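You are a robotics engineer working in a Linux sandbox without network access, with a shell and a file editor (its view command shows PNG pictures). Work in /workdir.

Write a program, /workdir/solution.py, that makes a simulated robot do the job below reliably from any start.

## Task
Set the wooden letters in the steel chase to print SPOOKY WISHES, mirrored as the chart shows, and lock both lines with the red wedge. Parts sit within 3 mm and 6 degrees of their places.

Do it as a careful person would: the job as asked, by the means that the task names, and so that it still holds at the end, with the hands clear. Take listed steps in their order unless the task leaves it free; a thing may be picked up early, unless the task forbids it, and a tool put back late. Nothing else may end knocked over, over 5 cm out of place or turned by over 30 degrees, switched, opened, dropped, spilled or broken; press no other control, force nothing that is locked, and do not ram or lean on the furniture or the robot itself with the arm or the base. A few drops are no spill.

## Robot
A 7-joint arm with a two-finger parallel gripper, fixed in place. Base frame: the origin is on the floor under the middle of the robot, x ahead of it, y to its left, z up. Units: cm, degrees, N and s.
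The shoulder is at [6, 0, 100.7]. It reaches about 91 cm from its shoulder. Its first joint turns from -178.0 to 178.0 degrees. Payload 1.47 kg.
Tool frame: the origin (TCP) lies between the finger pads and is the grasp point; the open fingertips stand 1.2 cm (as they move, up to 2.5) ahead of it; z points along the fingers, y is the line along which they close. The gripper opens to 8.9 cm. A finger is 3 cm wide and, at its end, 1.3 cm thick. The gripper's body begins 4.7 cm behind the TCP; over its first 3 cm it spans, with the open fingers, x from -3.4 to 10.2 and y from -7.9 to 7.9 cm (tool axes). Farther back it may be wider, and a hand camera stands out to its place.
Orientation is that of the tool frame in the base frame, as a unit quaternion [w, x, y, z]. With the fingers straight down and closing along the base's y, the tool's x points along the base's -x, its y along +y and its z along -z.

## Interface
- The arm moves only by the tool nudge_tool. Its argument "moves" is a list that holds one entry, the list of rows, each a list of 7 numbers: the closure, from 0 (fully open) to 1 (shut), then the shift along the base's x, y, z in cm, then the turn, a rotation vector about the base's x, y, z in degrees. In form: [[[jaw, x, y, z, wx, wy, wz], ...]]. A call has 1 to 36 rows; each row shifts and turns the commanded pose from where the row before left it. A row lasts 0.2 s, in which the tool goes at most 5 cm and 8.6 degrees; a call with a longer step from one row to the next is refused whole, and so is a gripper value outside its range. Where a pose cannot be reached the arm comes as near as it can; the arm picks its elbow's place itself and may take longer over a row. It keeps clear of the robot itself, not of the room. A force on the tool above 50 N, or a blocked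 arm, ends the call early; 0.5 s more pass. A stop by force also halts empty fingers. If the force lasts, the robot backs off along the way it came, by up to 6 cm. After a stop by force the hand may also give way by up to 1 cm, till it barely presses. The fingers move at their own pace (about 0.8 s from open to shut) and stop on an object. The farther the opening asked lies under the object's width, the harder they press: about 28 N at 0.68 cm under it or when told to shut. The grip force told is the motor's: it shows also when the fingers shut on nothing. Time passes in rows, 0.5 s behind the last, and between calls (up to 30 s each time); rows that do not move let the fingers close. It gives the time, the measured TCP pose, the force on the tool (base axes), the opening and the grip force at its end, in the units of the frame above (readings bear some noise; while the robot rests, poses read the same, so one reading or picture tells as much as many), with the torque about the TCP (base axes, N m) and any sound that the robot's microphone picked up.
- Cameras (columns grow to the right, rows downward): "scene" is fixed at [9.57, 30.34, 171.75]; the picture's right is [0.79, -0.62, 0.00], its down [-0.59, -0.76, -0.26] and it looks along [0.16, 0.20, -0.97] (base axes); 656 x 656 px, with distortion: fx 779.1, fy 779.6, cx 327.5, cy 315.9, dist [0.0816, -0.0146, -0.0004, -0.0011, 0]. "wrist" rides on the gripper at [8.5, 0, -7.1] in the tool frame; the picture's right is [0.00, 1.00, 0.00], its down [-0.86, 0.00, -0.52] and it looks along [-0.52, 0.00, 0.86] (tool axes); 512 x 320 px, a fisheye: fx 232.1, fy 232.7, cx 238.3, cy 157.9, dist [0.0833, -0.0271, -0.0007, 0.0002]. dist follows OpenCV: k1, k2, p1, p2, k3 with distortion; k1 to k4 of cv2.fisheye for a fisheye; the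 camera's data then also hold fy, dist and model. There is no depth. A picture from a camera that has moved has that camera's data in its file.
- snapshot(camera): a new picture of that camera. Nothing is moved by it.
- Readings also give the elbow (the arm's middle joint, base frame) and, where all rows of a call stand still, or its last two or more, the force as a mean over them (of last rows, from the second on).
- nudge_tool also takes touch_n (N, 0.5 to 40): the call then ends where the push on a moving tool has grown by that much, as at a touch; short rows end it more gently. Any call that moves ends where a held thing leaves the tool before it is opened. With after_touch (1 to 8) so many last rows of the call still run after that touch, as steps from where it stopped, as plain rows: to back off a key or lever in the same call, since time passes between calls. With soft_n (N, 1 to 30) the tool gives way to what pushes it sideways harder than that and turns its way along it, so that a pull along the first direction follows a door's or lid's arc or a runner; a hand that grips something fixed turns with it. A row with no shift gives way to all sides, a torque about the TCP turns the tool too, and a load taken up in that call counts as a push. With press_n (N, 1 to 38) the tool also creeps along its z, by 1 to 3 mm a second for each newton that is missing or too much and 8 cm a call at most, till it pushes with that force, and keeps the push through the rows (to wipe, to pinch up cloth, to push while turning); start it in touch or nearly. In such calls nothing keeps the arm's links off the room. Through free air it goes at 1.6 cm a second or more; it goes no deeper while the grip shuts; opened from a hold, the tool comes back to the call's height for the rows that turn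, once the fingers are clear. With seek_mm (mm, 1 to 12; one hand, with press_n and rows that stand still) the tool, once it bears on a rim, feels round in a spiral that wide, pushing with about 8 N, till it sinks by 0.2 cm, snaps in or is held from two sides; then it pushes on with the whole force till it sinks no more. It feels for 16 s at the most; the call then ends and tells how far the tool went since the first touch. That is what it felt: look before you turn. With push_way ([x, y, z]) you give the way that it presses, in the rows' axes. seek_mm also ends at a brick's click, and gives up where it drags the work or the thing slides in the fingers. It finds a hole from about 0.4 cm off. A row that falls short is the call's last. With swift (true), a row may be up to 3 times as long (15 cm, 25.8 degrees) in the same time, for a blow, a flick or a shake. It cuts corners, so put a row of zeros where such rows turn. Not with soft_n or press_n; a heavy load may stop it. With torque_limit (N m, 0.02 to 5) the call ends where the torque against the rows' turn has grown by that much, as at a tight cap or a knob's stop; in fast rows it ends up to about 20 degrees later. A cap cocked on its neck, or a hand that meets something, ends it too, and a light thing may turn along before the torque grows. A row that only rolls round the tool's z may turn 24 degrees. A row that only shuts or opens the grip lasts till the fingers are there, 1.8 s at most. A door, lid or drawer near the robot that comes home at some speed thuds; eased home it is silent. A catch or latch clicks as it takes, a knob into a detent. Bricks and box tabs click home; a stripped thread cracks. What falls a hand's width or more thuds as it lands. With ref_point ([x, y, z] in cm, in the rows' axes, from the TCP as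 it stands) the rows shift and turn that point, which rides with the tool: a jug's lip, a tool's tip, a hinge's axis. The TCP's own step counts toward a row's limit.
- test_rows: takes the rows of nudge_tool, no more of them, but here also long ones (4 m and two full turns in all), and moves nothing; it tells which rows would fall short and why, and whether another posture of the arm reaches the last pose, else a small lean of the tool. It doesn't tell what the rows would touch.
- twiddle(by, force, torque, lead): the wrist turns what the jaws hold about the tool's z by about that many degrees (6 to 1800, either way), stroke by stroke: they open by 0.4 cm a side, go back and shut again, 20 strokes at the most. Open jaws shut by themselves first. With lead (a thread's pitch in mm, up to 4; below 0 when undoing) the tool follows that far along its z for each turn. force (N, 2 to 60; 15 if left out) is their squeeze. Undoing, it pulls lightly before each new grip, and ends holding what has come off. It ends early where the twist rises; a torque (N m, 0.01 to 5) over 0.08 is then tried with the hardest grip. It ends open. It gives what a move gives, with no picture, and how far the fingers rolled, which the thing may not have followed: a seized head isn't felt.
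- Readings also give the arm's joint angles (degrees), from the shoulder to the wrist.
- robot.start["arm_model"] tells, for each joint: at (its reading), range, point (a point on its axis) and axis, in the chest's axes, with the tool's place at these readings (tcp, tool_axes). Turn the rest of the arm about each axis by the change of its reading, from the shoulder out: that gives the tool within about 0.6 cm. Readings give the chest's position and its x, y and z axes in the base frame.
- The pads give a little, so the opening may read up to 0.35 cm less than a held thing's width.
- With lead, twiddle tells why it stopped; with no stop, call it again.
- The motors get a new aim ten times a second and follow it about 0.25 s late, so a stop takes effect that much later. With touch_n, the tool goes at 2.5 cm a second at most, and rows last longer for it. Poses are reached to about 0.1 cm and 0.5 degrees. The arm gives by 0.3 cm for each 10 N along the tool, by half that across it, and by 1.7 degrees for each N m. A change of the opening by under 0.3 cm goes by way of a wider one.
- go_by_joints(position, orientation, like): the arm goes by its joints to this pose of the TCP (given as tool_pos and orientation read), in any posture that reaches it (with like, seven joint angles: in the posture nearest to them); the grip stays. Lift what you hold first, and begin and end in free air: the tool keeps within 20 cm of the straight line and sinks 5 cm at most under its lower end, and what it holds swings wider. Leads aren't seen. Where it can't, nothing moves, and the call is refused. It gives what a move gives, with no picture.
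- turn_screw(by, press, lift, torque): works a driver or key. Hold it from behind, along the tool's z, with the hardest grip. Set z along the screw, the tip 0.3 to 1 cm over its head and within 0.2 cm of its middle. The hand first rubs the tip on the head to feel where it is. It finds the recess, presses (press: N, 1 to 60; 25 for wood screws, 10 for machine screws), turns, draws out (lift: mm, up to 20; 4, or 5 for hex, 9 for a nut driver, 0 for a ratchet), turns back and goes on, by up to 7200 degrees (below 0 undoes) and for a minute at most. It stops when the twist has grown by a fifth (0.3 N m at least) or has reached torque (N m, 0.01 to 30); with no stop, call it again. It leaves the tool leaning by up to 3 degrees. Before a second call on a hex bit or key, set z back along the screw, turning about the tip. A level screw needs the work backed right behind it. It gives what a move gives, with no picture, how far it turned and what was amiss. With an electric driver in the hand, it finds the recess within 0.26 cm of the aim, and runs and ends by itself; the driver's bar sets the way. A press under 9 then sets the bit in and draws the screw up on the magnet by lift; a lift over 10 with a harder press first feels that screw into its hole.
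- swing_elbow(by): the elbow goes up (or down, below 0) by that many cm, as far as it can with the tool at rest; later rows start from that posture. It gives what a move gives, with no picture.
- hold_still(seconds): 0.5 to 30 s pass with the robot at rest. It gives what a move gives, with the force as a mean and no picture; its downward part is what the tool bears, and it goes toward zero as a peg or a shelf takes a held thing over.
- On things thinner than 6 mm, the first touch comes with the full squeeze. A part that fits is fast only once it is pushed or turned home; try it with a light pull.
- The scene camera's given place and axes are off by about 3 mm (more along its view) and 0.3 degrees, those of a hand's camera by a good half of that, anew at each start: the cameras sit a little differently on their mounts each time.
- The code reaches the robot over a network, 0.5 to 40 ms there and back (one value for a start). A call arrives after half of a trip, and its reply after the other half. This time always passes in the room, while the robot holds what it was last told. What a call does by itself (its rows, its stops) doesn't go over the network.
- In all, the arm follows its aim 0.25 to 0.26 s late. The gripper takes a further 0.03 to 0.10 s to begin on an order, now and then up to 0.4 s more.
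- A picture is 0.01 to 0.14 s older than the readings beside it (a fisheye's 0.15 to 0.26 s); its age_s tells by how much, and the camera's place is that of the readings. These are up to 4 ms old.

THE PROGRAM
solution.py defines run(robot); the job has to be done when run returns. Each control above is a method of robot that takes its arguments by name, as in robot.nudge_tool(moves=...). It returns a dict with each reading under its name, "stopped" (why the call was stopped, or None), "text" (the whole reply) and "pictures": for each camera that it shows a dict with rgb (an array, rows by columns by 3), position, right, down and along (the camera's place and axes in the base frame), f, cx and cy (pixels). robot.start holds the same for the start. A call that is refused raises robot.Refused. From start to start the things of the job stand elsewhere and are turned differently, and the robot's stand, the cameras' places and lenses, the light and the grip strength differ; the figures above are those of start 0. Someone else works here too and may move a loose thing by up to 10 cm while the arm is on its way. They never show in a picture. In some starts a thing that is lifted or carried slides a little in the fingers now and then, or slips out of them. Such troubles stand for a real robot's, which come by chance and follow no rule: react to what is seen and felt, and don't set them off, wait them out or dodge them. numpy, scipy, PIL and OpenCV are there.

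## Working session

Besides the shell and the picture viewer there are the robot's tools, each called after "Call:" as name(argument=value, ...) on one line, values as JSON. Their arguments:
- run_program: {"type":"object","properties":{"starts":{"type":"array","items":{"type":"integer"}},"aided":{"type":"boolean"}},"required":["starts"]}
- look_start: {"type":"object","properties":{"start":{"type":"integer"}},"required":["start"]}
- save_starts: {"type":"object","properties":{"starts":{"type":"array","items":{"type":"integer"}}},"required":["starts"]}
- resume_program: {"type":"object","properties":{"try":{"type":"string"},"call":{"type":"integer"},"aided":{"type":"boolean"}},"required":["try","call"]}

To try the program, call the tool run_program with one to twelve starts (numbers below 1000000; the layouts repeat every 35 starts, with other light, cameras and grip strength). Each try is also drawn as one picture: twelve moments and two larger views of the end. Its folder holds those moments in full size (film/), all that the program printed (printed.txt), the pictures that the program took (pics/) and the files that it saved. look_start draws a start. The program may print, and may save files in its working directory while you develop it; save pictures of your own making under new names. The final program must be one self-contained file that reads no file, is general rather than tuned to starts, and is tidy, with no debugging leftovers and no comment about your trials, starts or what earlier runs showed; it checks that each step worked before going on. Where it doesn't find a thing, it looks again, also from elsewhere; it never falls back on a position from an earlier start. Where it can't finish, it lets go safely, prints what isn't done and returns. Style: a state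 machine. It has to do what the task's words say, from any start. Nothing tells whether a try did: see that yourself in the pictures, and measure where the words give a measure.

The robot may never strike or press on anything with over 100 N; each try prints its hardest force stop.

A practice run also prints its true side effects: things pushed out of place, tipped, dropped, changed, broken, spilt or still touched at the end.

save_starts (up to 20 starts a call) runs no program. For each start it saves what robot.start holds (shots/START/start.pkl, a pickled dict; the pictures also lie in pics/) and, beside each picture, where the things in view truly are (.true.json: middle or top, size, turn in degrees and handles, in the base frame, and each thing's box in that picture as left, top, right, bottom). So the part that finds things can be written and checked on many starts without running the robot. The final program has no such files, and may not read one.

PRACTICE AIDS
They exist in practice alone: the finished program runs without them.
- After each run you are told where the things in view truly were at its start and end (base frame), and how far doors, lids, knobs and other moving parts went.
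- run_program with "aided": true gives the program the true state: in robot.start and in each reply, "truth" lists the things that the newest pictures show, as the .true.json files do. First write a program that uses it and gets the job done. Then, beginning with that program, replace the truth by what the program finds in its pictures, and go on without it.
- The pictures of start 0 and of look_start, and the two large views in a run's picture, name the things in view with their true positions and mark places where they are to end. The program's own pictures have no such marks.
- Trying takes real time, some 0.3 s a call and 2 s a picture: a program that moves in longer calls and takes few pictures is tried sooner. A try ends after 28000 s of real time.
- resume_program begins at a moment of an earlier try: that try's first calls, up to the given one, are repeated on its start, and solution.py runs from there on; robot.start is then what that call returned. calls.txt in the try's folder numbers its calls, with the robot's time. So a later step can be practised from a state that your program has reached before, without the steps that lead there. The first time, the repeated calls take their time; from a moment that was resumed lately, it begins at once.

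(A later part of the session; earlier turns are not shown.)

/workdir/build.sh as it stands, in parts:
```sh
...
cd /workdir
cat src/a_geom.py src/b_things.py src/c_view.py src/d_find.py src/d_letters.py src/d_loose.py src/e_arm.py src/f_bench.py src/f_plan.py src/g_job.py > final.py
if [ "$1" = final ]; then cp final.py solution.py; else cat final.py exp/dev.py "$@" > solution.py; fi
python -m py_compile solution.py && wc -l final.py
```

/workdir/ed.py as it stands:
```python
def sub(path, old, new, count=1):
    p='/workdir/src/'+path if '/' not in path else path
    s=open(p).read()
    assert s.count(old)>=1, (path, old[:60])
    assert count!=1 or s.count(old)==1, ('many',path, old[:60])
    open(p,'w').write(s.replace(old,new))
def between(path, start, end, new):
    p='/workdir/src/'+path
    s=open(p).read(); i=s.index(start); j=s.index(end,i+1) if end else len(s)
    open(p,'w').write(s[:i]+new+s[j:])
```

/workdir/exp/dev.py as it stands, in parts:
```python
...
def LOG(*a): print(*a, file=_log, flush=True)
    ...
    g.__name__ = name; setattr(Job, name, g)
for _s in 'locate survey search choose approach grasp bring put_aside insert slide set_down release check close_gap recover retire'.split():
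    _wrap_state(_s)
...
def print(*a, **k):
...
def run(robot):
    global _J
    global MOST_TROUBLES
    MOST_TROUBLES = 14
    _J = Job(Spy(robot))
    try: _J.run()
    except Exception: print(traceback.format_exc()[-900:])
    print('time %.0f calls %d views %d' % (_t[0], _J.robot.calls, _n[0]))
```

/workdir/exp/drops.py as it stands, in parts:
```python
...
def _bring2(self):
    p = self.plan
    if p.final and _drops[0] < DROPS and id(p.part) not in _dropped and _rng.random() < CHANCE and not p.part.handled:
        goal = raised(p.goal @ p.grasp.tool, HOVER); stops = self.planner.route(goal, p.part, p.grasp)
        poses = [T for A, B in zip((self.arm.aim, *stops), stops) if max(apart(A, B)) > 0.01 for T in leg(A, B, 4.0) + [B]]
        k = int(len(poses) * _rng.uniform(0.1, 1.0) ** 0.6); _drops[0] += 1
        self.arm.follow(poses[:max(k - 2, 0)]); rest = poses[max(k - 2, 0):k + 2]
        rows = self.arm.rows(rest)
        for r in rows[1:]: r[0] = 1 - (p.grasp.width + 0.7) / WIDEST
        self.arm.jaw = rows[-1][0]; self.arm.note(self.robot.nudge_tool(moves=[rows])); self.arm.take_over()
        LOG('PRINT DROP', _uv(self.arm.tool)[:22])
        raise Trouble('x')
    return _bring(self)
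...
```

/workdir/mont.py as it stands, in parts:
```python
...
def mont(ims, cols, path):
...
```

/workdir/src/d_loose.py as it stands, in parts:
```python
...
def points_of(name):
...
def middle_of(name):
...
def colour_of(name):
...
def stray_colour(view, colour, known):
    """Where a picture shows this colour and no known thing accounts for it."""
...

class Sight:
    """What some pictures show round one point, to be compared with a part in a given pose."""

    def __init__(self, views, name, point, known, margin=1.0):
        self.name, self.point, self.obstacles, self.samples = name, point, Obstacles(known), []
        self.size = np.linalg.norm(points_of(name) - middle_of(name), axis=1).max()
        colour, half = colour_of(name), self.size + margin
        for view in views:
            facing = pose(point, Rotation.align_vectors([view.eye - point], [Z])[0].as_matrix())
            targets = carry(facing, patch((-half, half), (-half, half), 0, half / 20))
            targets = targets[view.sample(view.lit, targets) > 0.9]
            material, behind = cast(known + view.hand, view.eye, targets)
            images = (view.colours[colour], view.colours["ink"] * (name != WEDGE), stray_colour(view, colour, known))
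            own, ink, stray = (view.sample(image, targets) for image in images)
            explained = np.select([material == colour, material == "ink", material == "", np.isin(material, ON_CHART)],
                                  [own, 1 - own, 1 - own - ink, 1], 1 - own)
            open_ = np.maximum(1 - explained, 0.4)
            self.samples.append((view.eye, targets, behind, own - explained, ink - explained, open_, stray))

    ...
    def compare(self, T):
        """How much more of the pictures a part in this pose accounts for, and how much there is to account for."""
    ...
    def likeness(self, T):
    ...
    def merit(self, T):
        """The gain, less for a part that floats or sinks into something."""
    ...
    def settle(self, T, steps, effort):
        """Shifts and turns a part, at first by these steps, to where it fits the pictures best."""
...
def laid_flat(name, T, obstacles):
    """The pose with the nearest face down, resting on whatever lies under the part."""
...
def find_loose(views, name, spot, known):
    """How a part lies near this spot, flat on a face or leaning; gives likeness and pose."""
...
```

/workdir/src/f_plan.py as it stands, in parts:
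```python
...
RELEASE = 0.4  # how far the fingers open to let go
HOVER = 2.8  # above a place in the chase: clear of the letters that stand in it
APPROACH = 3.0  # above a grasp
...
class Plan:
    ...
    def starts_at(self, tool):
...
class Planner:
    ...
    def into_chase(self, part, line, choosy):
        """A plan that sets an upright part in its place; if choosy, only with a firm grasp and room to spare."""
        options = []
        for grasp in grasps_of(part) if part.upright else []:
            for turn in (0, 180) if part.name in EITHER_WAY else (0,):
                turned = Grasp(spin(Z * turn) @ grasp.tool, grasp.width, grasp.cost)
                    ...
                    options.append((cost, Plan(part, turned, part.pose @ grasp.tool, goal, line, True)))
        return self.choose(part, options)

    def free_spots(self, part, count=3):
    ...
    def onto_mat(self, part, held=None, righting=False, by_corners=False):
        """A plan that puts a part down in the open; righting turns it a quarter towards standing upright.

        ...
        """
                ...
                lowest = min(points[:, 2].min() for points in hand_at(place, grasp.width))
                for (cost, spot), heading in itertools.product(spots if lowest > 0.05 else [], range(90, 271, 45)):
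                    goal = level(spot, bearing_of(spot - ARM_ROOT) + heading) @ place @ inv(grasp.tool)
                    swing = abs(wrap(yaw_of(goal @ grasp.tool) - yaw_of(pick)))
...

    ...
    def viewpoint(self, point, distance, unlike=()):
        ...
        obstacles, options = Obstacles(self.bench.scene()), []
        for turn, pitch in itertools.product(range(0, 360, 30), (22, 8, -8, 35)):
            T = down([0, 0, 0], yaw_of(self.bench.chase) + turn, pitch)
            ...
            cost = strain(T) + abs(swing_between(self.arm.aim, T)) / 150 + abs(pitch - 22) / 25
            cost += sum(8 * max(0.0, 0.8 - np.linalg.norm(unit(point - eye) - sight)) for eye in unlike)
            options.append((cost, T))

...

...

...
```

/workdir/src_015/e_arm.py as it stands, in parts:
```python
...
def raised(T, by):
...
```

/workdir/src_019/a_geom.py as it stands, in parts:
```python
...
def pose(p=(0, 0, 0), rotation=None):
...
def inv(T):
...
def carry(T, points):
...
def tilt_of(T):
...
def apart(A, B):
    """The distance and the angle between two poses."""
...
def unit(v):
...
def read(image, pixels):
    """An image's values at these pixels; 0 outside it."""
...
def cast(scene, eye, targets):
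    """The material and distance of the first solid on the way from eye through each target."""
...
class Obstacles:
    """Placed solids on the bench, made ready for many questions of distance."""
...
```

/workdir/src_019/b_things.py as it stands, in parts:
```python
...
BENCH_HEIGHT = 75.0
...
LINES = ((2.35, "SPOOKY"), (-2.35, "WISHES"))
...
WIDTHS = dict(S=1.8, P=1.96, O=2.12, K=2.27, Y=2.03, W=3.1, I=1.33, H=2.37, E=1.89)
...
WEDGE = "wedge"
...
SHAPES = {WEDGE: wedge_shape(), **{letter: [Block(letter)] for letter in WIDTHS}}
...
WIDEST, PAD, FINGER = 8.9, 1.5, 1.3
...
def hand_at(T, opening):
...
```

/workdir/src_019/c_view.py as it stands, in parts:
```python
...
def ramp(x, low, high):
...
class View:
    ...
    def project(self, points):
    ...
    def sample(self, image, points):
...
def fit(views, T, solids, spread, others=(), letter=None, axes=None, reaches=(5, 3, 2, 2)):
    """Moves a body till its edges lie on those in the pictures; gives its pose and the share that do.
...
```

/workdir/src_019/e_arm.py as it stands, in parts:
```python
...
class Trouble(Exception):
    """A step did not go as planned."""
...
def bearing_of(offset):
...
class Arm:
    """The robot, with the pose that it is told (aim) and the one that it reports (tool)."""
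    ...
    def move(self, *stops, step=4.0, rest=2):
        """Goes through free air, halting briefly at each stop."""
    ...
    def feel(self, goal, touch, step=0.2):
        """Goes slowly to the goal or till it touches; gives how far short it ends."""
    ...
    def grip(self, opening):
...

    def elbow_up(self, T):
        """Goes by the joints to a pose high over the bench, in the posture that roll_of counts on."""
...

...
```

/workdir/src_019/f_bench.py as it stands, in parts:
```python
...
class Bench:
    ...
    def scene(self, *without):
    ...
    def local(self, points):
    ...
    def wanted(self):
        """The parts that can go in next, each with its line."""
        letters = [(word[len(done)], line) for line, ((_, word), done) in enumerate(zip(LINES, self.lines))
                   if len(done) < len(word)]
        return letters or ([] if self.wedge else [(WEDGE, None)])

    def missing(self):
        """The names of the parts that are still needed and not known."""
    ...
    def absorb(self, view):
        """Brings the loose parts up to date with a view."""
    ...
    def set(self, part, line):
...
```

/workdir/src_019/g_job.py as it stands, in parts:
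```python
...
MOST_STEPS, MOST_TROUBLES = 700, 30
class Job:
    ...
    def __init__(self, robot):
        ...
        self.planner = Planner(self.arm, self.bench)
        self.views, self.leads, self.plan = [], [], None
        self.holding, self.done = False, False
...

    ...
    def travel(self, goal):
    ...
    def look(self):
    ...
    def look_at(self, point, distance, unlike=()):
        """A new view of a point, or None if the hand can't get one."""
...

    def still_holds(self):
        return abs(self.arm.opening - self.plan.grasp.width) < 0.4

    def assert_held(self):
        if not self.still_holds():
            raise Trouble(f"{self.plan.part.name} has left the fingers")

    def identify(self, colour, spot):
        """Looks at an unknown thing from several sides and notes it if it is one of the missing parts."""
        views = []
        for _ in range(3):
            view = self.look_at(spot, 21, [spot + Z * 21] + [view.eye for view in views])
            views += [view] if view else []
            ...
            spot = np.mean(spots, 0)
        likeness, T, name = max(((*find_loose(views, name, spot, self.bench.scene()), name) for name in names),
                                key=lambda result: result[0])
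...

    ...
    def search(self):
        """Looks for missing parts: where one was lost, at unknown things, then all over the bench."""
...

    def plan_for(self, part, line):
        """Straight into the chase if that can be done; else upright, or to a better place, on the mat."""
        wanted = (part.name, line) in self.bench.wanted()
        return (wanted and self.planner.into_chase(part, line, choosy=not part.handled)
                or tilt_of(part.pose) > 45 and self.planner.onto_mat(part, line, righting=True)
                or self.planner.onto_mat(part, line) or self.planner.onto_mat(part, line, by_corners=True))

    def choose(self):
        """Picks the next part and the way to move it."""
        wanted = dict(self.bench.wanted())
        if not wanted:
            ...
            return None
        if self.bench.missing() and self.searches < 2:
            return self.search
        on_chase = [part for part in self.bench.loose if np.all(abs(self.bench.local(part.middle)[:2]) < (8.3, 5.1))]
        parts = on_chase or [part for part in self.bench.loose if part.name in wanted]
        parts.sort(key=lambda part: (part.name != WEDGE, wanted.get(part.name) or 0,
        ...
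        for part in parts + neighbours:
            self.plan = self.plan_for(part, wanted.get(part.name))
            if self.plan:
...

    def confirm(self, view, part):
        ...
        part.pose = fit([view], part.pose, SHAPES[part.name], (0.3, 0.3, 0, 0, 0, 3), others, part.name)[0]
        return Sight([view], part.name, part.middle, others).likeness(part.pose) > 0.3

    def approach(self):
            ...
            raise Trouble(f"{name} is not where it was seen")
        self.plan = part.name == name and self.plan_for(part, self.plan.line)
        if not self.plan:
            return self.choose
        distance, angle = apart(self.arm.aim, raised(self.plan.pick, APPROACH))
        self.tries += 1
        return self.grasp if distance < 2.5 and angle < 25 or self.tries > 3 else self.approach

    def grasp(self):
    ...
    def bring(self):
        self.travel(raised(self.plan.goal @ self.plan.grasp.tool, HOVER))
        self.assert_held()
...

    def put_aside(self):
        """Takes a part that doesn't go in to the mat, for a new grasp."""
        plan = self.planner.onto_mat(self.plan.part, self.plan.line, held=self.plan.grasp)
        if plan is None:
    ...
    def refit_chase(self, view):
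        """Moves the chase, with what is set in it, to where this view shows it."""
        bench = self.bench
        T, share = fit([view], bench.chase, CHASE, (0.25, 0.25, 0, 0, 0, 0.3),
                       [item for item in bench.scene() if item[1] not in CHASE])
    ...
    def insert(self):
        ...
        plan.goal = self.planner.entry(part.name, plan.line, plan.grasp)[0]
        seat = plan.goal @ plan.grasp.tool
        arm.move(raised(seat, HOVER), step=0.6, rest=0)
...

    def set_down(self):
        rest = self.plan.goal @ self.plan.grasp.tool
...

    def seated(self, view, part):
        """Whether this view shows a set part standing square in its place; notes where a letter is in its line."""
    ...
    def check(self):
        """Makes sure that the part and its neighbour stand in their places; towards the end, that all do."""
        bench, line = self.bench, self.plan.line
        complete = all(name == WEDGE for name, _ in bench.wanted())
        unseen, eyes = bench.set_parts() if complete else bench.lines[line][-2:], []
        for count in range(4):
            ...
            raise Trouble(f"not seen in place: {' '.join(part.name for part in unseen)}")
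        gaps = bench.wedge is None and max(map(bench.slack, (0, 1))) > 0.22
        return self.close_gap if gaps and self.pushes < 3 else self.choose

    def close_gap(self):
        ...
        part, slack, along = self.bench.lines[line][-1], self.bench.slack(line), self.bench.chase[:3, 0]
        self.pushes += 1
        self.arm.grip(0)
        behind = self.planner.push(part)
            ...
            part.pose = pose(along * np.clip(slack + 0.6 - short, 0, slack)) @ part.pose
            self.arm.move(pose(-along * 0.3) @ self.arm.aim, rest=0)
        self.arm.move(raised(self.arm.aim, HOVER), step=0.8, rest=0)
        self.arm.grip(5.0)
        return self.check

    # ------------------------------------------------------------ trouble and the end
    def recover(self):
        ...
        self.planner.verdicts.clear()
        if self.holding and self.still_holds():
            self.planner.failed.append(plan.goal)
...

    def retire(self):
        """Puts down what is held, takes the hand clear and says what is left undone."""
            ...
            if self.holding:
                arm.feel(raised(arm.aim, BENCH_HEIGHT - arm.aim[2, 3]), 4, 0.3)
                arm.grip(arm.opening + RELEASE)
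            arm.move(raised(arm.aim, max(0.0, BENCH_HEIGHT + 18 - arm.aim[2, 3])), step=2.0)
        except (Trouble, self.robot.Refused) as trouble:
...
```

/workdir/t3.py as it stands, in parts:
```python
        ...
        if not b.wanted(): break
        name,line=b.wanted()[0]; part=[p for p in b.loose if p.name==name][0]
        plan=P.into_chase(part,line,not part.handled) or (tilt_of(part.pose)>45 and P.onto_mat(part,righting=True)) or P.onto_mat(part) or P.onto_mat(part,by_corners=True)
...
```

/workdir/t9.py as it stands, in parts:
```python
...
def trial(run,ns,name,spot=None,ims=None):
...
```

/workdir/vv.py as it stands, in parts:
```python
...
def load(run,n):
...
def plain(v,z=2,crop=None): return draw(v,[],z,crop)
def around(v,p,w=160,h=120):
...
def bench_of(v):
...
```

```bash
cd /workdir && cat > t.py <<'EOF'
from ed import *
sub('f_plan.py','''                for (cost, spot), heading in itertools.product(spots if lowest > 0.05 else [], range(90, 271, 45)):
''','''                if lowest < 0.05 or tilt_of(place) < 118:
                    continue
                for (cost, spot), heading in itertools.product(spots, range(90, 271, 45)):
''')
# ---- job
sub('g_job.py','''self.planner.onto_mat(part, line, righting=True)
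                or self.planner.onto_mat(part, line) or self.planner.onto_mat(part, line, by_corners=True))''',
'''self.planner.onto_mat(part, righting=True)
                or self.planner.onto_mat(part) or self.planner.onto_mat(part, by_corners=True))''')
sub('g_job.py','''    def plan_for(self, part, line):
        """Straight into the chase if that can be done; else upright, or to a better place, on the mat."""
        wanted = (part.name, line) in self.bench.wanted()
        return (wanted and self.planner.into_chase(part, line, choosy=not part.handled)
''','''    def plan_for(self, part):
        """Straight into the chase if that can be done; else upright, or to a better place, on the mat."""
        wanted = self.bench.wanted()
        return (part.name in wanted and self.planner.into_chase(part, wanted[part.name], choosy=not part.handled)
''')
sub('f_bench.py','''        """The parts that can go in next, each with its line."""
        letters = [(word[len(done)], line) for line, ((_, word), done) in enumerate(zip(LINES, self.lines))
                   if len(done) < len(word)]
        return letters or ([] if self.wedge else [(WEDGE, None)])
''','''        """The names of the parts that can go in next, each with its line."""
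        letters = {word[len(done)]: line for line, ((_, word), done) in enumerate(zip(LINES, self.lines))
                   if len(done) < len(word)}
        return letters or ({} if self.wedge else {WEDGE: None})
''')
sub('g_job.py','wanted = dict(self.bench.wanted())','wanted = self.bench.wanted()')
sub('g_job.py','self.plan_for(part, wanted.get(part.name))','self.plan_for(part)')
sub('g_job.py','self.plan_for(part, self.plan.line)','self.plan_for(part)')
sub('g_job.py','complete = all(name == WEDGE for name, _ in bench.wanted())','complete = set(bench.wanted()) <= {WEDGE}')
sub('g_job.py','''        distance, angle = apart(self.arm.aim, raised(self.plan.pick, APPROACH))
        self.tries += 1
        return self.grasp if distance < 2.5 and angle < 25 or self.tries > 3 else self.approach
''','''        self.tries += 1
        return self.grasp if self.plan.starts_at(self.arm.aim) or self.tries > 3 else self.approach
''')
sub('g_job.py','raised(self.plan.goal @ self.plan.grasp.tool, HOVER)','raised(self.plan.place, HOVER)')
sub('g_job.py','self.planner.onto_mat(self.plan.part, self.plan.line, held=self.plan.grasp)','self.planner.onto_mat(self.plan.part, held=self.plan.grasp)')
sub('g_job.py','seat = plan.goal @ plan.grasp.tool','seat = plan.place')
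between('g_job.py','    def set_down','    def seated','''    def let_go(self):
        """Opens the fingers a little, lifts the hand and gives where the part was left."""
        arm = self.arm
        left = arm.tool @ inv(self.plan.grasp.tool)
        arm.grip(max(self.plan.grasp.width, arm.opening) + RELEASE)
        self.holding, self.pushes, self.views = False, 0, []
        self.plan.part.trust, self.plan.part.handled = 0.0, True
        return left

    def set_down(self):
        """Lowers a part onto the mat; unless it then stands upright as planned, it is looked at anew."""
        plan, part = self.plan, self.plan.part
        self.planner.used.append(plan.goal)
        self.arm.move(raised(plan.place, HOVER), step=0.6, rest=0)
        as_planned = self.arm.feel(raised(plan.place, -0.1), 4) < 0.8 and self.still_holds()
        shift = (self.let_go() - plan.goal)[:3, 3] * [1, 1, 0]
        part.pose = laid_flat(part.name, pose(shift) @ plan.goal, Obstacles([]))
        if not (as_planned and part.upright):
            self.forget(part, part.middle)
        self.rise()
        return self.choose

    def release(self):
        plan, along = self.plan, self.bench.chase[:3, 0]
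        shift = (self.let_go() - plan.goal)[:3, 3] @ along
        plan.part.pose = pose(along * shift) @ plan.goal
        self.bench.set(plan.part, plan.line)
        self.rise()
        return self.check

''')
sub('g_job.py','Opens the fingers a little, lifts the hand and gives','Opens the fingers a little and gives')
sub('g_job.py','''    def still_holds(self):
''','''    def rise(self):
        self.arm.move(raised(self.arm.aim, APPROACH), step=0.8)

    def forget(self, part, lead):
        """Gives up what is known of a loose part; the next search begins at the lead."""
        self.bench.loose = [other for other in self.bench.loose if other is not part]
        self.bench.disturbed, self.views, self.searches = True, [], 0
        self.leads.append(lead)

    def still_holds(self):
''')
sub('g_job.py','''        gaps = bench.wedge is None and max(map(bench.slack, (0, 1))) > 0.22
        return self.close_gap if gaps and self.pushes < 3 else self.choose
''','''        return self.choose
''')
sub('g_job.py','''        if self.bench.missing() and self.searches < 2:
            return self.search
''','''        if self.bench.missing() and self.searches < 2:
            return self.search
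''')
sub('g_job.py','''        parts = on_chase or [part''','''        if not on_chase and max(map(self.bench.slack, (0, 1))) > 0.22 and self.pushes < 3:
            return self.close_gap
        parts = on_chase or [part''')
sub('g_job.py','''            self.arm.move(pose(-along * 0.3) @ self.arm.aim, rest=0)
        self.arm.move(raised(self.arm.aim, HOVER), step=0.8, rest=0)
        self.arm.grip(5.0)
        return self.check
''','''            self.arm.move(behind, step=0.5, rest=0)
        self.rise()
        self.arm.grip(5.0)
        return self.check
''')
sub('g_job.py','''        self.pushes += 1
''','''        self.pushes, self.line = self.pushes + 1, line
''')
sub('g_job.py','''        self.bench.set(plan.part, plan.line)
''','''        self.bench.set(plan.part, plan.line)
        self.line = plan.line
''')
sub('g_job.py','''        bench, line = self.bench, self.plan.line
''','''        bench = self.bench
''')
sub('g_job.py','bench.lines[line][-2:], []','bench.lines[self.line][-2:], []')
sub('g_job.py','self.views, self.leads, self.plan = [], [], None','self.views, self.leads, self.plan, self.line = [], [], None, 0')
between('g_job.py','        if self.holding and self.still_holds():','    def retire','''        if self.holding and arm.opening > arm.jaw_opening + 0.3:
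            self.tries += 1
            arm.move(raised(arm.aim, 2), step=0.8)
            if self.tries > 3:
                return self.drop_off
            return self.bring if self.tries < 2 and plan.final and self.still_holds() else self.put_aside
        if plan and plan.part in bench.loose:
            self.forget(plan.part, np.r_[arm.tool[:2, 3], BENCH_HEIGHT + 1] if self.holding else plan.part.middle)
            self.planner.failed += [] if self.holding else [plan.pick]
        self.holding, self.plan, self.views, self.searches = False, None, [], 0
        if arm.aim[2, 3] < BENCH_HEIGHT + 10:
            self.rise()
        return self.choose

    def drop_off(self):
        """Lowers what is held straight down till it rests on something, and lets it go."""
        self.arm.feel(raised(self.arm.aim, BENCH_HEIGHT - self.arm.aim[2, 3]), 4, 0.3)
        self.forget(self.plan.part, carry(self.let_go(), Z))
        self.rise()
        return self.choose

''')
sub('g_job.py','''                arm.feel(raised(arm.aim, BENCH_HEIGHT - arm.aim[2, 3]), 4, 0.3)
                arm.grip(arm.opening + RELEASE)
''','''                self.drop_off()
''')
sub('g_job.py','''        self.travel(raised(self.plan.place, HOVER))
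        self.assert_held()
        return self.insert if self.plan.final else self.set_down
''','''        self.travel(raised(self.plan.place, HOVER))
        self.assert_held()
        return self.insert if self.plan.final else self.set_down
''')
between('g_job.py','    def still_holds','    def identify','''    def holds_square(self):
        """Whether the fingers stand as far apart as the planned grasp is wide."""
        return abs(self.arm.opening - self.plan.grasp.width) < 0.4

    def assert_held(self):
        if not self.arm.holds() or self.plan.final and not self.holds_square():
            raise Trouble(f"{self.plan.part.name} has slipped")

''')
sub('g_job.py','self.still_holds()','self.holds_square()',0)
sub('g_job.py','self.holding and arm.opening > arm.jaw_opening + 0.3','self.holding and arm.holds()')
sub('e_arm.py','''    def elbow_up''','''    def holds(self):
        """Whether something keeps the fingers from closing as far as they are told."""
        return self.opening > (1 - self.jaw) * WIDEST + 0.3

    def elbow_up''')
sub('exp/dev.py',"close_gap recover retire","close_gap recover drop_off retire")
sub('exp/dev.py',"global MOST_TROUBLES\n    MOST_TROUBLES = 14","global MOST_TROUBLES, MOST_STEPS\n    MOST_TROUBLES, MOST_STEPS = 14, 330")
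EOF
python t.py; sed -i 's/name,line=b.wanted()\[0\]/name,line=next(iter(b.wanted().items()))/' t3.py; python t11.py 5 15 22; grep -n "class Job" -A12 src/g_job.py | head -5
```

```text
5 S:(-30>45) P:(-20>55) O:(-20>55) O:(-20>55) K:(-20>55)(-20>55) Y:m(-20>55) W:(-20>55) I:(60>-15) S:(45>-30) H:(-20>55)(-20>55) E:(-20>55) S:(-20>55) S:(-20>55) P:(60>-15) 2.1 s/plan
15 S:(-30>45) P:(-20>55) O:(45>-30) O:(45>-30) K:(-20>55)(-20>55) Y:m(-20>55) W:(45>-30) I:(-20>55) S:(-20>55) H:(-20>55)(-20>55) E:(-20>55) S:(-20>55) S:(-20>55) P:(-20>55) 1.8 s/plan
22 S:m(-20>55) P:(-20>55) O:(-20>55) O:(60>-15) K:(-20>55)(-20>55) Y:(45>-30) W:(-20>55) I:(-20>55) S:(-20>55) H:(45>-30)(-20>55) E:(45>-30) S:(45>-30) S:(60>-15) P:(-20>55) 1.6 s/plan
9:class Job:
10-    """The state machine: each state does one step, checks it and returns the next state."""
11-
12-    def __init__(self, robot):
13-        self.robot, self.arm, self.bench = robot, Arm(robot), Bench()
```

```bash
cd /workdir && for s in 5 15 2 7; do grep -B14 "find_loose [A-Z]" runs/019_start$s/log.txt | grep -E "view|find_loose" | awk -v s=$s '/view/{v[++n]=$3} /find_loose/{print s, v[n-2], v[n-1], v[n], $0}' | sed 's/ *find_loose//; s/|.*spot//' | cut -c1-130; done
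```

```text
5 12 13 14 S 0.79 err 0.3 t176/90  [20.23064792947174, 57.28389684077117, 76.3999999999999]
5 23 24 25 P 0.76 err 0.1 t90/90  [14.621119373697022, 64.45676126767763, 76.3999999999998]
5 70 71 72 Y 0.67 err 0.1 t0/0  [32.62937260368968, 40.893082576942234, 76.39999999999984]
15 27 28 29 O 0.74 err 0.2 t180/90  [22.80645607724151, 51.345380768563174, 76.39999999999986]
2 13 14 15 S 0.80 err 0.2 t180/180  [41.6919650456917, 57.73554729560967, 76.39999999999985]
2 102 103 104 S 0.76 err 0.1 t90/90  [47.60449691182693, 49.21990756972408, 76.39999999999985]
7 12 13 14 S 0.69 err 0.2 t90/90  [29.03787309319512, 47.412587664820876, 76.39999999999985]
7 30 31 32 S 0.70 err 0.1 t90/90  [28.93212709947959, 47.05294319332656, 76.40000000000005]
7 39 40 41 P 0.44 err 0.1 t0/0  [16.615256302767033, 62.092387204732276, 76.39999999999989]
7 44 45 46 P 0.44 err 0.1 t0/0  [16.16428935647709, 62.6375822332044, 76.39999999999982]
7 49 50 51 P 0.46 err 0.1 t0/0  [16.487844310808743, 62.49745951420913, 76.39999999999988]
7 66 67 68 Y 0.88 err 0.1 t151/90  [10.640067443865455, 68.63609158149507, 76.3999999999998]
7 143 144 145 Y 0.49 err 0.1 t90/90  [21.95026870563505, 56.19750115526104, 76.40000000000006]
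```

```bash
cd /workdir && cat > t.py <<'EOF'
from t9 import *
ims=[]
for run,n,name,spot in (('019_start5',12,'S',[20.23,57.28,76.4]),('019_start15',27,'O',[22.8,51.35,76.4]),('019_start7',66,'Y',[10.64,68.64,76.4]),('019_start7',143,'Y',[21.95,56.2,76.4]),('019_start7',39,'P',[16.6,62.1,76.4]),('019_start7',12,'S',[29.04,47.41,76.4])):
    trial(run,(n,n+1,n+2),name,spot,ims)
mont([cv2.resize(i,(190,190)) for i in ims],6,'m.png')
EOF
python t.py
```

```text
019_start5 12 S 0.82 err [0.  0.1 0. ] tilt 93/90 flat 3 [10.   1.   0.9] 6s
019_start15 27 O 0.80 err [ 0.   0.2 -0. ] tilt 180/90 flat 0 [11.   4.2  1. ] 5s
019_start7 66 Y 0.89 err [ 0.1 -0.   0. ] tilt 151/90 flat 29 [-5.   2.3  2. ] 7s
019_start7 143 Y 0.64 err [-0.1  0.  -0.1] tilt 90/90 flat 1 [13.   2.2  1.3] 6s
019_start7 39 P 0.58 err [ 0.   0.  -0.1] tilt 0/0 flat 0 [4.  2.5 1.6] 7s
019_start7 12 S 0.76 err [-0.1  0.1  0. ] tilt 90/90 flat nan [23.1  0.5  1.4] 6s/workdir/t9.py:7: RuntimeWarning: invalid value encountered in arccos
  print(run,ns[0],name,'%.2f'%s,'err',(c-x['centre']).round(1),'tilt %.0f/%s'%(tilt_of(T),x['tilt']),'flat %.0f'%np.degrees(np.arccos(abs(T[2,:3]).max())),b.local(c).round(1),'%.0fs'%(time.time()-t0))
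```

View /workdir/m.png

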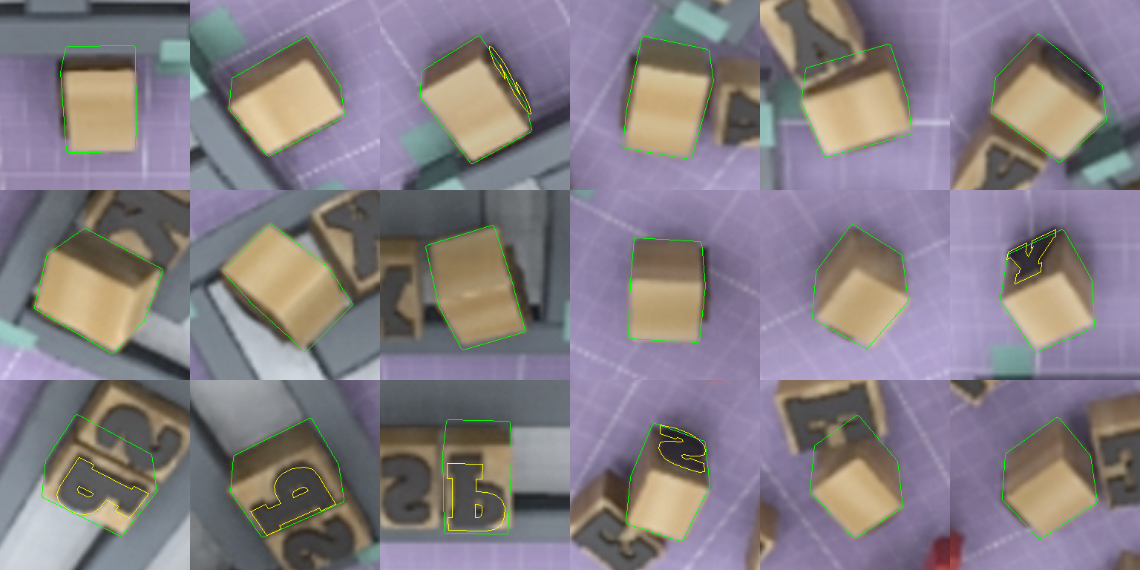

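```bash
cd /workdir && cat > t.py <<'EOF'
from ed import *
between('d_loose.py','    flats = [sight.settle','    alone =','''    best = max(poses, key=sight.merit) @ pose(middle_of(name))
    alike = [best @ pose(rotation=turn) @ pose(-middle_of(name)) for turn in Rotation.create_group("O").as_matrix()]
    poses += [sight.settle(T, (0.2, 0.2, 0.2, 5, 5, 5), 80) for T in sorted(alike, key=sight.merit)[-4:]]
    flats = [sight.settle(laid_flat(name, T, sight.obstacles), (0.3, 0.3, 0, 0, 0, 8), 50) for T in poses]
    leaning, flat = max(poses, key=sight.merit), max(flats, key=sight.merit)
''')
EOF
python t.py; cat > t.py <<'EOF'
from t9 import *
run,n,name='019_start15',27,'O'
T=trial(run,(n,n+1,n+2),name,[22.8,51.35,76.4])
views=[load(run,k) for k in (n,n+1,n+2)]; b=bench_of(views[-1]); c=carry(T,middle_of(name))
s=Sight(views,name,c,b.scene(),1.5); best=T@pose(middle_of(name))
r=[]
for turn in Rotation.create_group('O').as_matrix():
    A=s.settle(laid_flat(name,best@pose(rotation=turn)@pose(-middle_of(name)),s.obstacles),(.3,.3,0,0,0,8),60); r.append((round(s.merit(A)),round(tilt_of(A)),round(bearing_of(A[:3,2]))))
print(sorted(r)[::-1][:10]); print([round(bearing_of(v.eye-c)) for v in views])
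ims=[]
for v in views:
    x,y,w,h=around(v,c,64,64)
    ims.append(plain(v,4,(x,y,w,h))); ims.append(cv2.resize(np.uint8(255*np.dstack([v.colours['ink'],v.colours['wood'],v.colours['wood']]))[y:y+h,x:x+w],(256,256)))
mont([cv2.resize(i,(190,190)) for i in ims],6,'m.png')
EOF
python t.py 2>&1 | grep -v Warn
```

```text
  print(run,ns[0],name,'%.2f'%s,'err',(c-x['centre']).round(1),'tilt %.0f/%s'%(tilt_of(T),x['tilt']),'flat %.0f'%np.degrees(np.arccos(abs(T[2,:3]).max())),b.local(c).round(1),'%.0fs'%(time.time()-t0))
019_start15 27 O 0.80 err [ 0.   0.2 -0. ] tilt 180/90 flat nan [11.   4.2  1. ] 6s
[(593, 90, -117), (591, 180, 132), (591, 180, 132), (591, 90, -115), (571, 90, 64), (569, 90, 64), (512, 90, -109), (511, 90, -109), (509, 180, 140), (505, 180, 138)]
[166, 45, -76]
```

View /workdir/m.png

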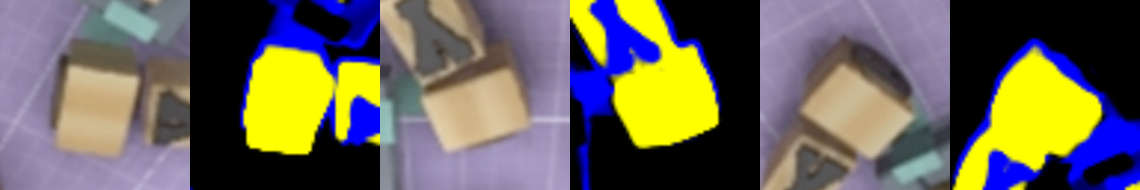

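```bash
cd /workdir && cat > t.py <<'EOF'
from t9 import *
cases=(('019_start15',27,'O',[22.8,51.35,76.4]),('019_start5',12,'S',[20.23,57.28,76.4]),('019_start7',143,'Y',[21.95,56.2,76.4]),('019_start7',12,'S',[29.04,47.41,76.4]),('019_start5',23,'P',[14.62,64.46,76.4]),('019_start2',102,'S',[47.6,49.2,76.4]))
for run,n,name,spot in cases:
    views=[load(run,k) for k in (n,n+1,n+2)]; b=bench_of(views[-1]); T=find_loose(views,name,np.array(spot),b.scene())[1]; c=carry(T,middle_of(name)); out=[]
    half=np.array([WIDTHS[name]/2,1.4,1.075])
    for v in views:
        for ax in (X,-X,Y,-Y,Z,-Z):
            nrm=T[:3,:3]@ax; cs=nrm@unit(v.eye-c)
            if cs>.25 and nrm[2]<.5:
                pts=np.array(list(itertools.product(*[[h*a] if a else np.linspace(-.6*h,.6*h,7) for a,h in zip(ax,half)])))+Z*1.075
                R,G,B=(v.sample(v.rgb[...,k],carry(T,pts)) for k in range(3))
                out.append('%s[%.1f] R%.0f/%.0f R/B %.2f'%('INK' if ax[2]>0 else 'w',cs,*np.percentile(R,[25,75]),np.median(R/B)))
    print(name,round(tilt_of(T)),' ; '.join(out))
EOF
python t.py 2>&1 | grep -v Warn
```

```text
O 180 w[0.5] R70/73 R/B 1.55 ; w[0.5] R67/96 R/B 1.63 ; w[0.4] R38/61 R/B 1.17 ; w[0.3] R75/90 R/B 1.55
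S 93 w[0.5] R48/81 R/B 1.12 ; w[0.3] R85/104 R/B 1.57 ; w[0.5] R83/93 R/B 1.71 ; w[0.4] R75/82 R/B 1.62
Y 90 w[0.5] R87/104 R/B 1.69 ; w[0.3] R94/110 R/B 1.55 ; w[0.4] R87/107 R/B 1.58 ; w[0.3] R99/112 R/B 1.49 ; INK[0.4] R29/58 R/B 1.24
S 90 INK[0.5] R26/30 R/B 1.03 ; w[0.3] R77/95 R/B 1.68 ; w[0.4] R73/90 R/B 1.60 ; w[0.4] R86/101 R/B 1.63 ; w[0.3] R68/73 R/B 1.55
P 90 INK[0.5] R17/37 R/B 1.32 ; w[0.4] R32/55 R/B 1.46 ; w[0.3] R56/68 R/B 1.67 ; w[0.3] R46/63 R/B 1.40 ; w[0.4] R49/57 R/B 1.70
S 178 w[0.3] R56/124 R/B 1.59 ; w[0.4] R88/103 R/B 1.61 ; w[0.5] R87/100 R/B 1.67 ; w[0.4] R45/110 R/B 1.55 ; w[0.3] R99/106 R/B 1.43
```

```bash
cd /workdir && cat > t.py <<'EOF'
from ed import *
sub('d_loose.py','''            images = (view.colours[colour], view.colours["ink"] * (name != WEDGE), stray_colour(view, colour, known))
            own, ink, stray = (view.sample(image, targets) for image in images)
''','''            images = (view.colours[colour], view.colours["ink"], view.rgb[..., 0], stray_colour(view, colour, known))
            own, ink, red, stray = (view.sample(image, targets) for image in images)
            dark = ramp(red, 65, 40) * own * (name != WEDGE)  # ink in the shade takes on the wood's hue
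            own, ink = own - 0.7 * dark, ink * (name != WEDGE) + dark
''')
sub('f_plan.py','(22, 8, -8, 35)','(22, 8, -8, -25, 35)')
sub('f_plan.py','8 * max(0.0, 0.8 - np.linalg.norm','8 * max(0.0, 1 - np.linalg.norm')
sub('g_job.py','''        for _ in range(3):
            view = self.look_at(spot, 21''','''        for _ in range(4):
            view = self.look_at(spot, 21''')
EOF
python t.py; cat > t.py <<'EOF'
from t9 import *
for run,n,name,spot in (('019_start5',12,'S',[20.23,57.28,76.4]),('019_start15',27,'O',[22.8,51.35,76.4]),('019_start7',66,'Y',[10.64,68.64,76.4]),('019_start7',143,'Y',[21.95,56.2,76.4]),('019_start7',39,'P',[16.6,62.1,76.4]),('019_start7',12,'S',[29.04,47.41,76.4]),('019_start5',23,'P',[14.62,64.46,76.4]),('019_start2',13,'S',[41.69,57.74,76.4])):
    trial(run,(n,n+1,n+2),name,spot)
EOF
python t.py 2>/dev/null; grep -n "#70 " -B8 runs/019_start7/log.txt | cut -c1-170 | head -12
```

```text
019_start5 12 S 0.81 err [0.  0.1 0.1] tilt 93/90 flat 3 [10.  1.  1.] 8s
019_start15 27 O 0.80 err [0.  0.2 0.1] tilt 90/90 flat 0 [11.   4.1  1.1] 7s
019_start7 66 Y 0.88 err [ 0.1 -0.   0. ] tilt 151/90 flat 29 [-5.   2.3  2. ] 9s
019_start7 143 Y 0.64 err [-0.1  0.  -0.1] tilt 90/90 flat 1 [13.   2.2  1.3] 7s
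019_start7 39 P 0.55 err [ 0.   0.1 -0.1] tilt 0/0 flat nan [4.  2.5 1.6] 8s
019_start7 12 S 0.77 err [-0.1  0.1  0. ] tilt 90/90 flat 0 [23.1  0.5  1.4] 8s
019_start5 23 P 0.76 err [-0.1  0.  -0. ] tilt 90/90 flat nan [0.8 2.4 1.5] 8s
019_start2 13 S 0.84 err [ 0.1  0.  -0.2] tilt 180/180 flat 0 [14.7  6.8  1. ] 7s
55-      find_loose S 0.69 err 0.2 t90/90 | [21.96  0.37  1.4 ] yaw -70.3 tilt 90 spot [29.03787309319512, 47.412587664820876, 76.39999999999985]
56-  loose O[44.  8.]0/0.83 W[40. 14.]0/0.83 I[34. 14.]0/0.84 P[33.  8.]0/0.87 O[24. 14.]0/0.85 K[23. -4.]0/0.86 S[22.  7.]0/0.87 H[ 8. 17.]0/0.84 E[21.  1.]0/0.84 S[11. 
57-CHOOSE 
58-  plan S [21.96  0.37  1.4 ] yaw -70.3 tilt 90 | G [ 0.   -2.87  2.55] yaw -90.0 tilt 60.0 op 3.2 | goal [16. -4.  0.] yaw 28.4 tilt 0 False cpu 0.8
59-APPROACH S
60-    #66 127s n1  [22.97 -0.49 13.84] yaw 60.1 tilt 172 F [-0.  0.  0.] op 3.21 J [  48   49 -112]  
61-    #68 135s n36  [24.32  0.72  7.12] yaw -172.0 tilt 150 F [ 0. -1.  0.] op 3.21 J [17 47 66]  
62-    #69 136s n2  [24.33  0.74  7.16] yaw -172.1 tilt 150 F [-1. -0.  0.] op 3.21 J [17 47 66]  
63:    #70 view 15 
```

```bash
cd /workdir && cat > t.py <<'EOF'
from vv import *
v=load('019_start7',15); b=bench_of(v); part=[p for p in b.loose if not p.upright][0]; b.disturbed=True
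b.absorb(v); print(part in b.loose)
others=b.scene(part); T=fit([v], part.pose, SHAPES[part.name], (0.3, 0.3, 0, 0, 0, 3), others, part.name)[0]
s=Sight([v], part.name, part.middle, others); print(s.compare(T), s.compare(part.pose), apart(T,part.pose))
im=plain(v,3)
for q in b.loose: cv2.polylines(im,[cv2.convexHull(np.int32(3*(v.project(carry(q.pose,SHAPES[q.name][0].corners))+.5)))],True,(0,255,0) if q is part else (255,0,0),1)
x,y,w,h=around(v,part.middle,200,130); cv2.imwrite('m.png',im[3*y:3*(y+h),3*x:3*(x+w)])
EOF
python t.py
```

```text
True
(np.float32(-13.942944), np.float32(196.35635)) (np.float32(-8.512962), np.float32(196.36362)) (np.float64(0.04461405263364531), np.float64(0.5566260530709831))
```

View /workdir/m.png

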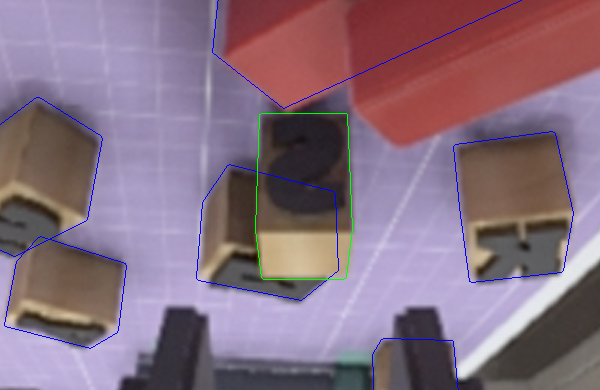

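```bash
cd /workdir && cat > t.py <<'EOF'
from ed import *
sub('d_loose.py','''class Sight:
''','''def fills(view, name, T, others):
    """The share of a part's open outline in which a picture shows its colours."""
    points = carry(T, points_of(name))
    open_ = cast(others + view.hand, view.eye, points)[1] > np.linalg.norm(points - view.eye, axis=1)
    colours = view.colours[colour_of(name)] + view.colours["ink"] * (name != WEDGE)
    return view.sample(colours, points[open_]).mean() if open_.any() else 1.0


class Sight:
''')
sub('g_job.py','return Sight([view], part.name, part.middle, others).likeness(part.pose) > 0.3','return fills(view, part.name, part.pose, others) > 0.7')
EOF
python t.py; cat > t.py <<'EOF'
from vv import *
import re
for run in sorted(glob.glob('runs/01[459]_*')):
    run=run[5:]; res=[]; lines=open(f'runs/{run}/log.txt').read().split('\n'); st=''
    for l in lines:
        if l[:1].isupper() and not l.startswith('PRINT'): st=l
        m=re.search(r'view (\d+)',l)
        if m and st.startswith('APPROACH') and len(res)<5:
            v=load(run,int(m.group(1))); b=bench_of(v); P=v.c['plan'][0]; part=min(b.loose,key=lambda q:np.linalg.norm(q.pose-P[1]))
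            if part.name==WEDGE or not part.upright:
                o=b.scene(part); T=fit([v],part.pose,SHAPES[part.name],(.3,.3,0,0,0,3),o,part.name)[0]
                res.append('%s %.2f/%.2f'%(part.name[0],fills(v,part.name,T,o),fills(v,part.name,pose([1,.7,0])@T,o)))
    print(run,*res)
EOF
python t.py
```

```text
014_start0 w 0.86/0.65
015_start15
015_start20 w 0.82/0.62 w 0.82/0.58
015_start32 w 0.81/0.53 w 0.84/0.67 w 0.76/0.63 w 0.62/0.44 w 0.53/0.36
015_start5 w 0.91/0.66 w 0.87/0.60
019_start15 O 0.90/0.48 O 0.94/0.53 O 0.88/0.47 O 0.86/0.38 O 0.85/0.47
019_start2 S 0.89/0.44 S 0.90/0.38 S 0.84/0.46 S 0.82/0.47 S 0.83/0.44
019_start5 P 0.93/0.78 P 0.74/0.47
019_start7 S 0.63/0.46 S 0.83/0.35 Y 1.00/0.78 Y 0.86/0.46 Y 0.88/0.46
```

```bash
cd /workdir && cat > t12.py <<'EOF'
from ed import *
sub('d_loose.py','''    points = carry(T, points_of(name))
    open_ =''','''    points = carry(T, 0.8 * points_of(name) + 0.2 * middle_of(name))
    open_ =''')
sub('g_job.py','others) > 0.7','others) > 0.6')
EOF
python t12.py; python t.py
cat > exp/pushspy.py <<'EOF'

# ---- practice only: what the pushed letter does
_feel = Arm.feel
def _feel2(self, goal, touch, step=0.2):
    r = _feel(self, goal, touch, step)
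    if touch == 5 and step == 0.15:
        self.look(empty=False); t = self.robot.truth or []; t = t.get('things', t) if isinstance(t, dict) else t; b = _J.bench
        q = sorted([(round(b.local(np.array(x['centre']))[0], 1), x['name'][7], x['tilt']) for x in t if 'letter' in x['name'] and abs(b.local(np.array(x['centre']))[0]) < 7 and abs(b.local(np.array(x['centre']))[1] - LINES[_J.line][0]) < 1])[:2]
        LOG('PRINT push v%d' % _n[0], *['%s%.1f/t%s' % (n, u, k) for u, n, k in q], 'tip %.1f' % (b.local(hand_at(self.tool, 0)[0])[:, 2].min()))
    return r
Arm.feel = _feel2
EOF
sed -i 's/^        self.arm.follow(poses\[:max(k - 2, 0)\]); rest/        if not self.arm.follow(poses[:max(k - 2, 0)]): raise Trouble("real stop")\n        rest/; s/^DROPS, CHANCE = .*/DROPS, CHANCE = 4, 0.3/' exp/drops.py; ./build.sh exp/pushspy.py exp/drops.py; rm -rf runs/*/pics
```

```text
014_start0 w 1.00/0.73
015_start15
015_start20 w 0.83/0.77 w 1.00/0.65
015_start32 w 0.91/0.62 w 0.99/0.75 w 0.93/0.66 w 0.78/0.50 w 0.67/0.38
015_start5 w 0.98/0.76 w 1.00/0.69
019_start15 O 1.00/0.55 O 1.00/0.59 O 1.00/0.54 O 1.00/0.43 O 1.00/0.54
019_start2 S 1.00/0.49 S 1.00/0.39 S 1.00/0.65 S 1.00/0.64 S 1.00/0.63
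019_start5 P 1.00/0.93 P 0.92/0.54
019_start7 S 0.80/0.58 S 1.00/0.38 Y 1.00/0.86 Y 1.00/0.54 Y 1.00/0.54
1806 final.py
```

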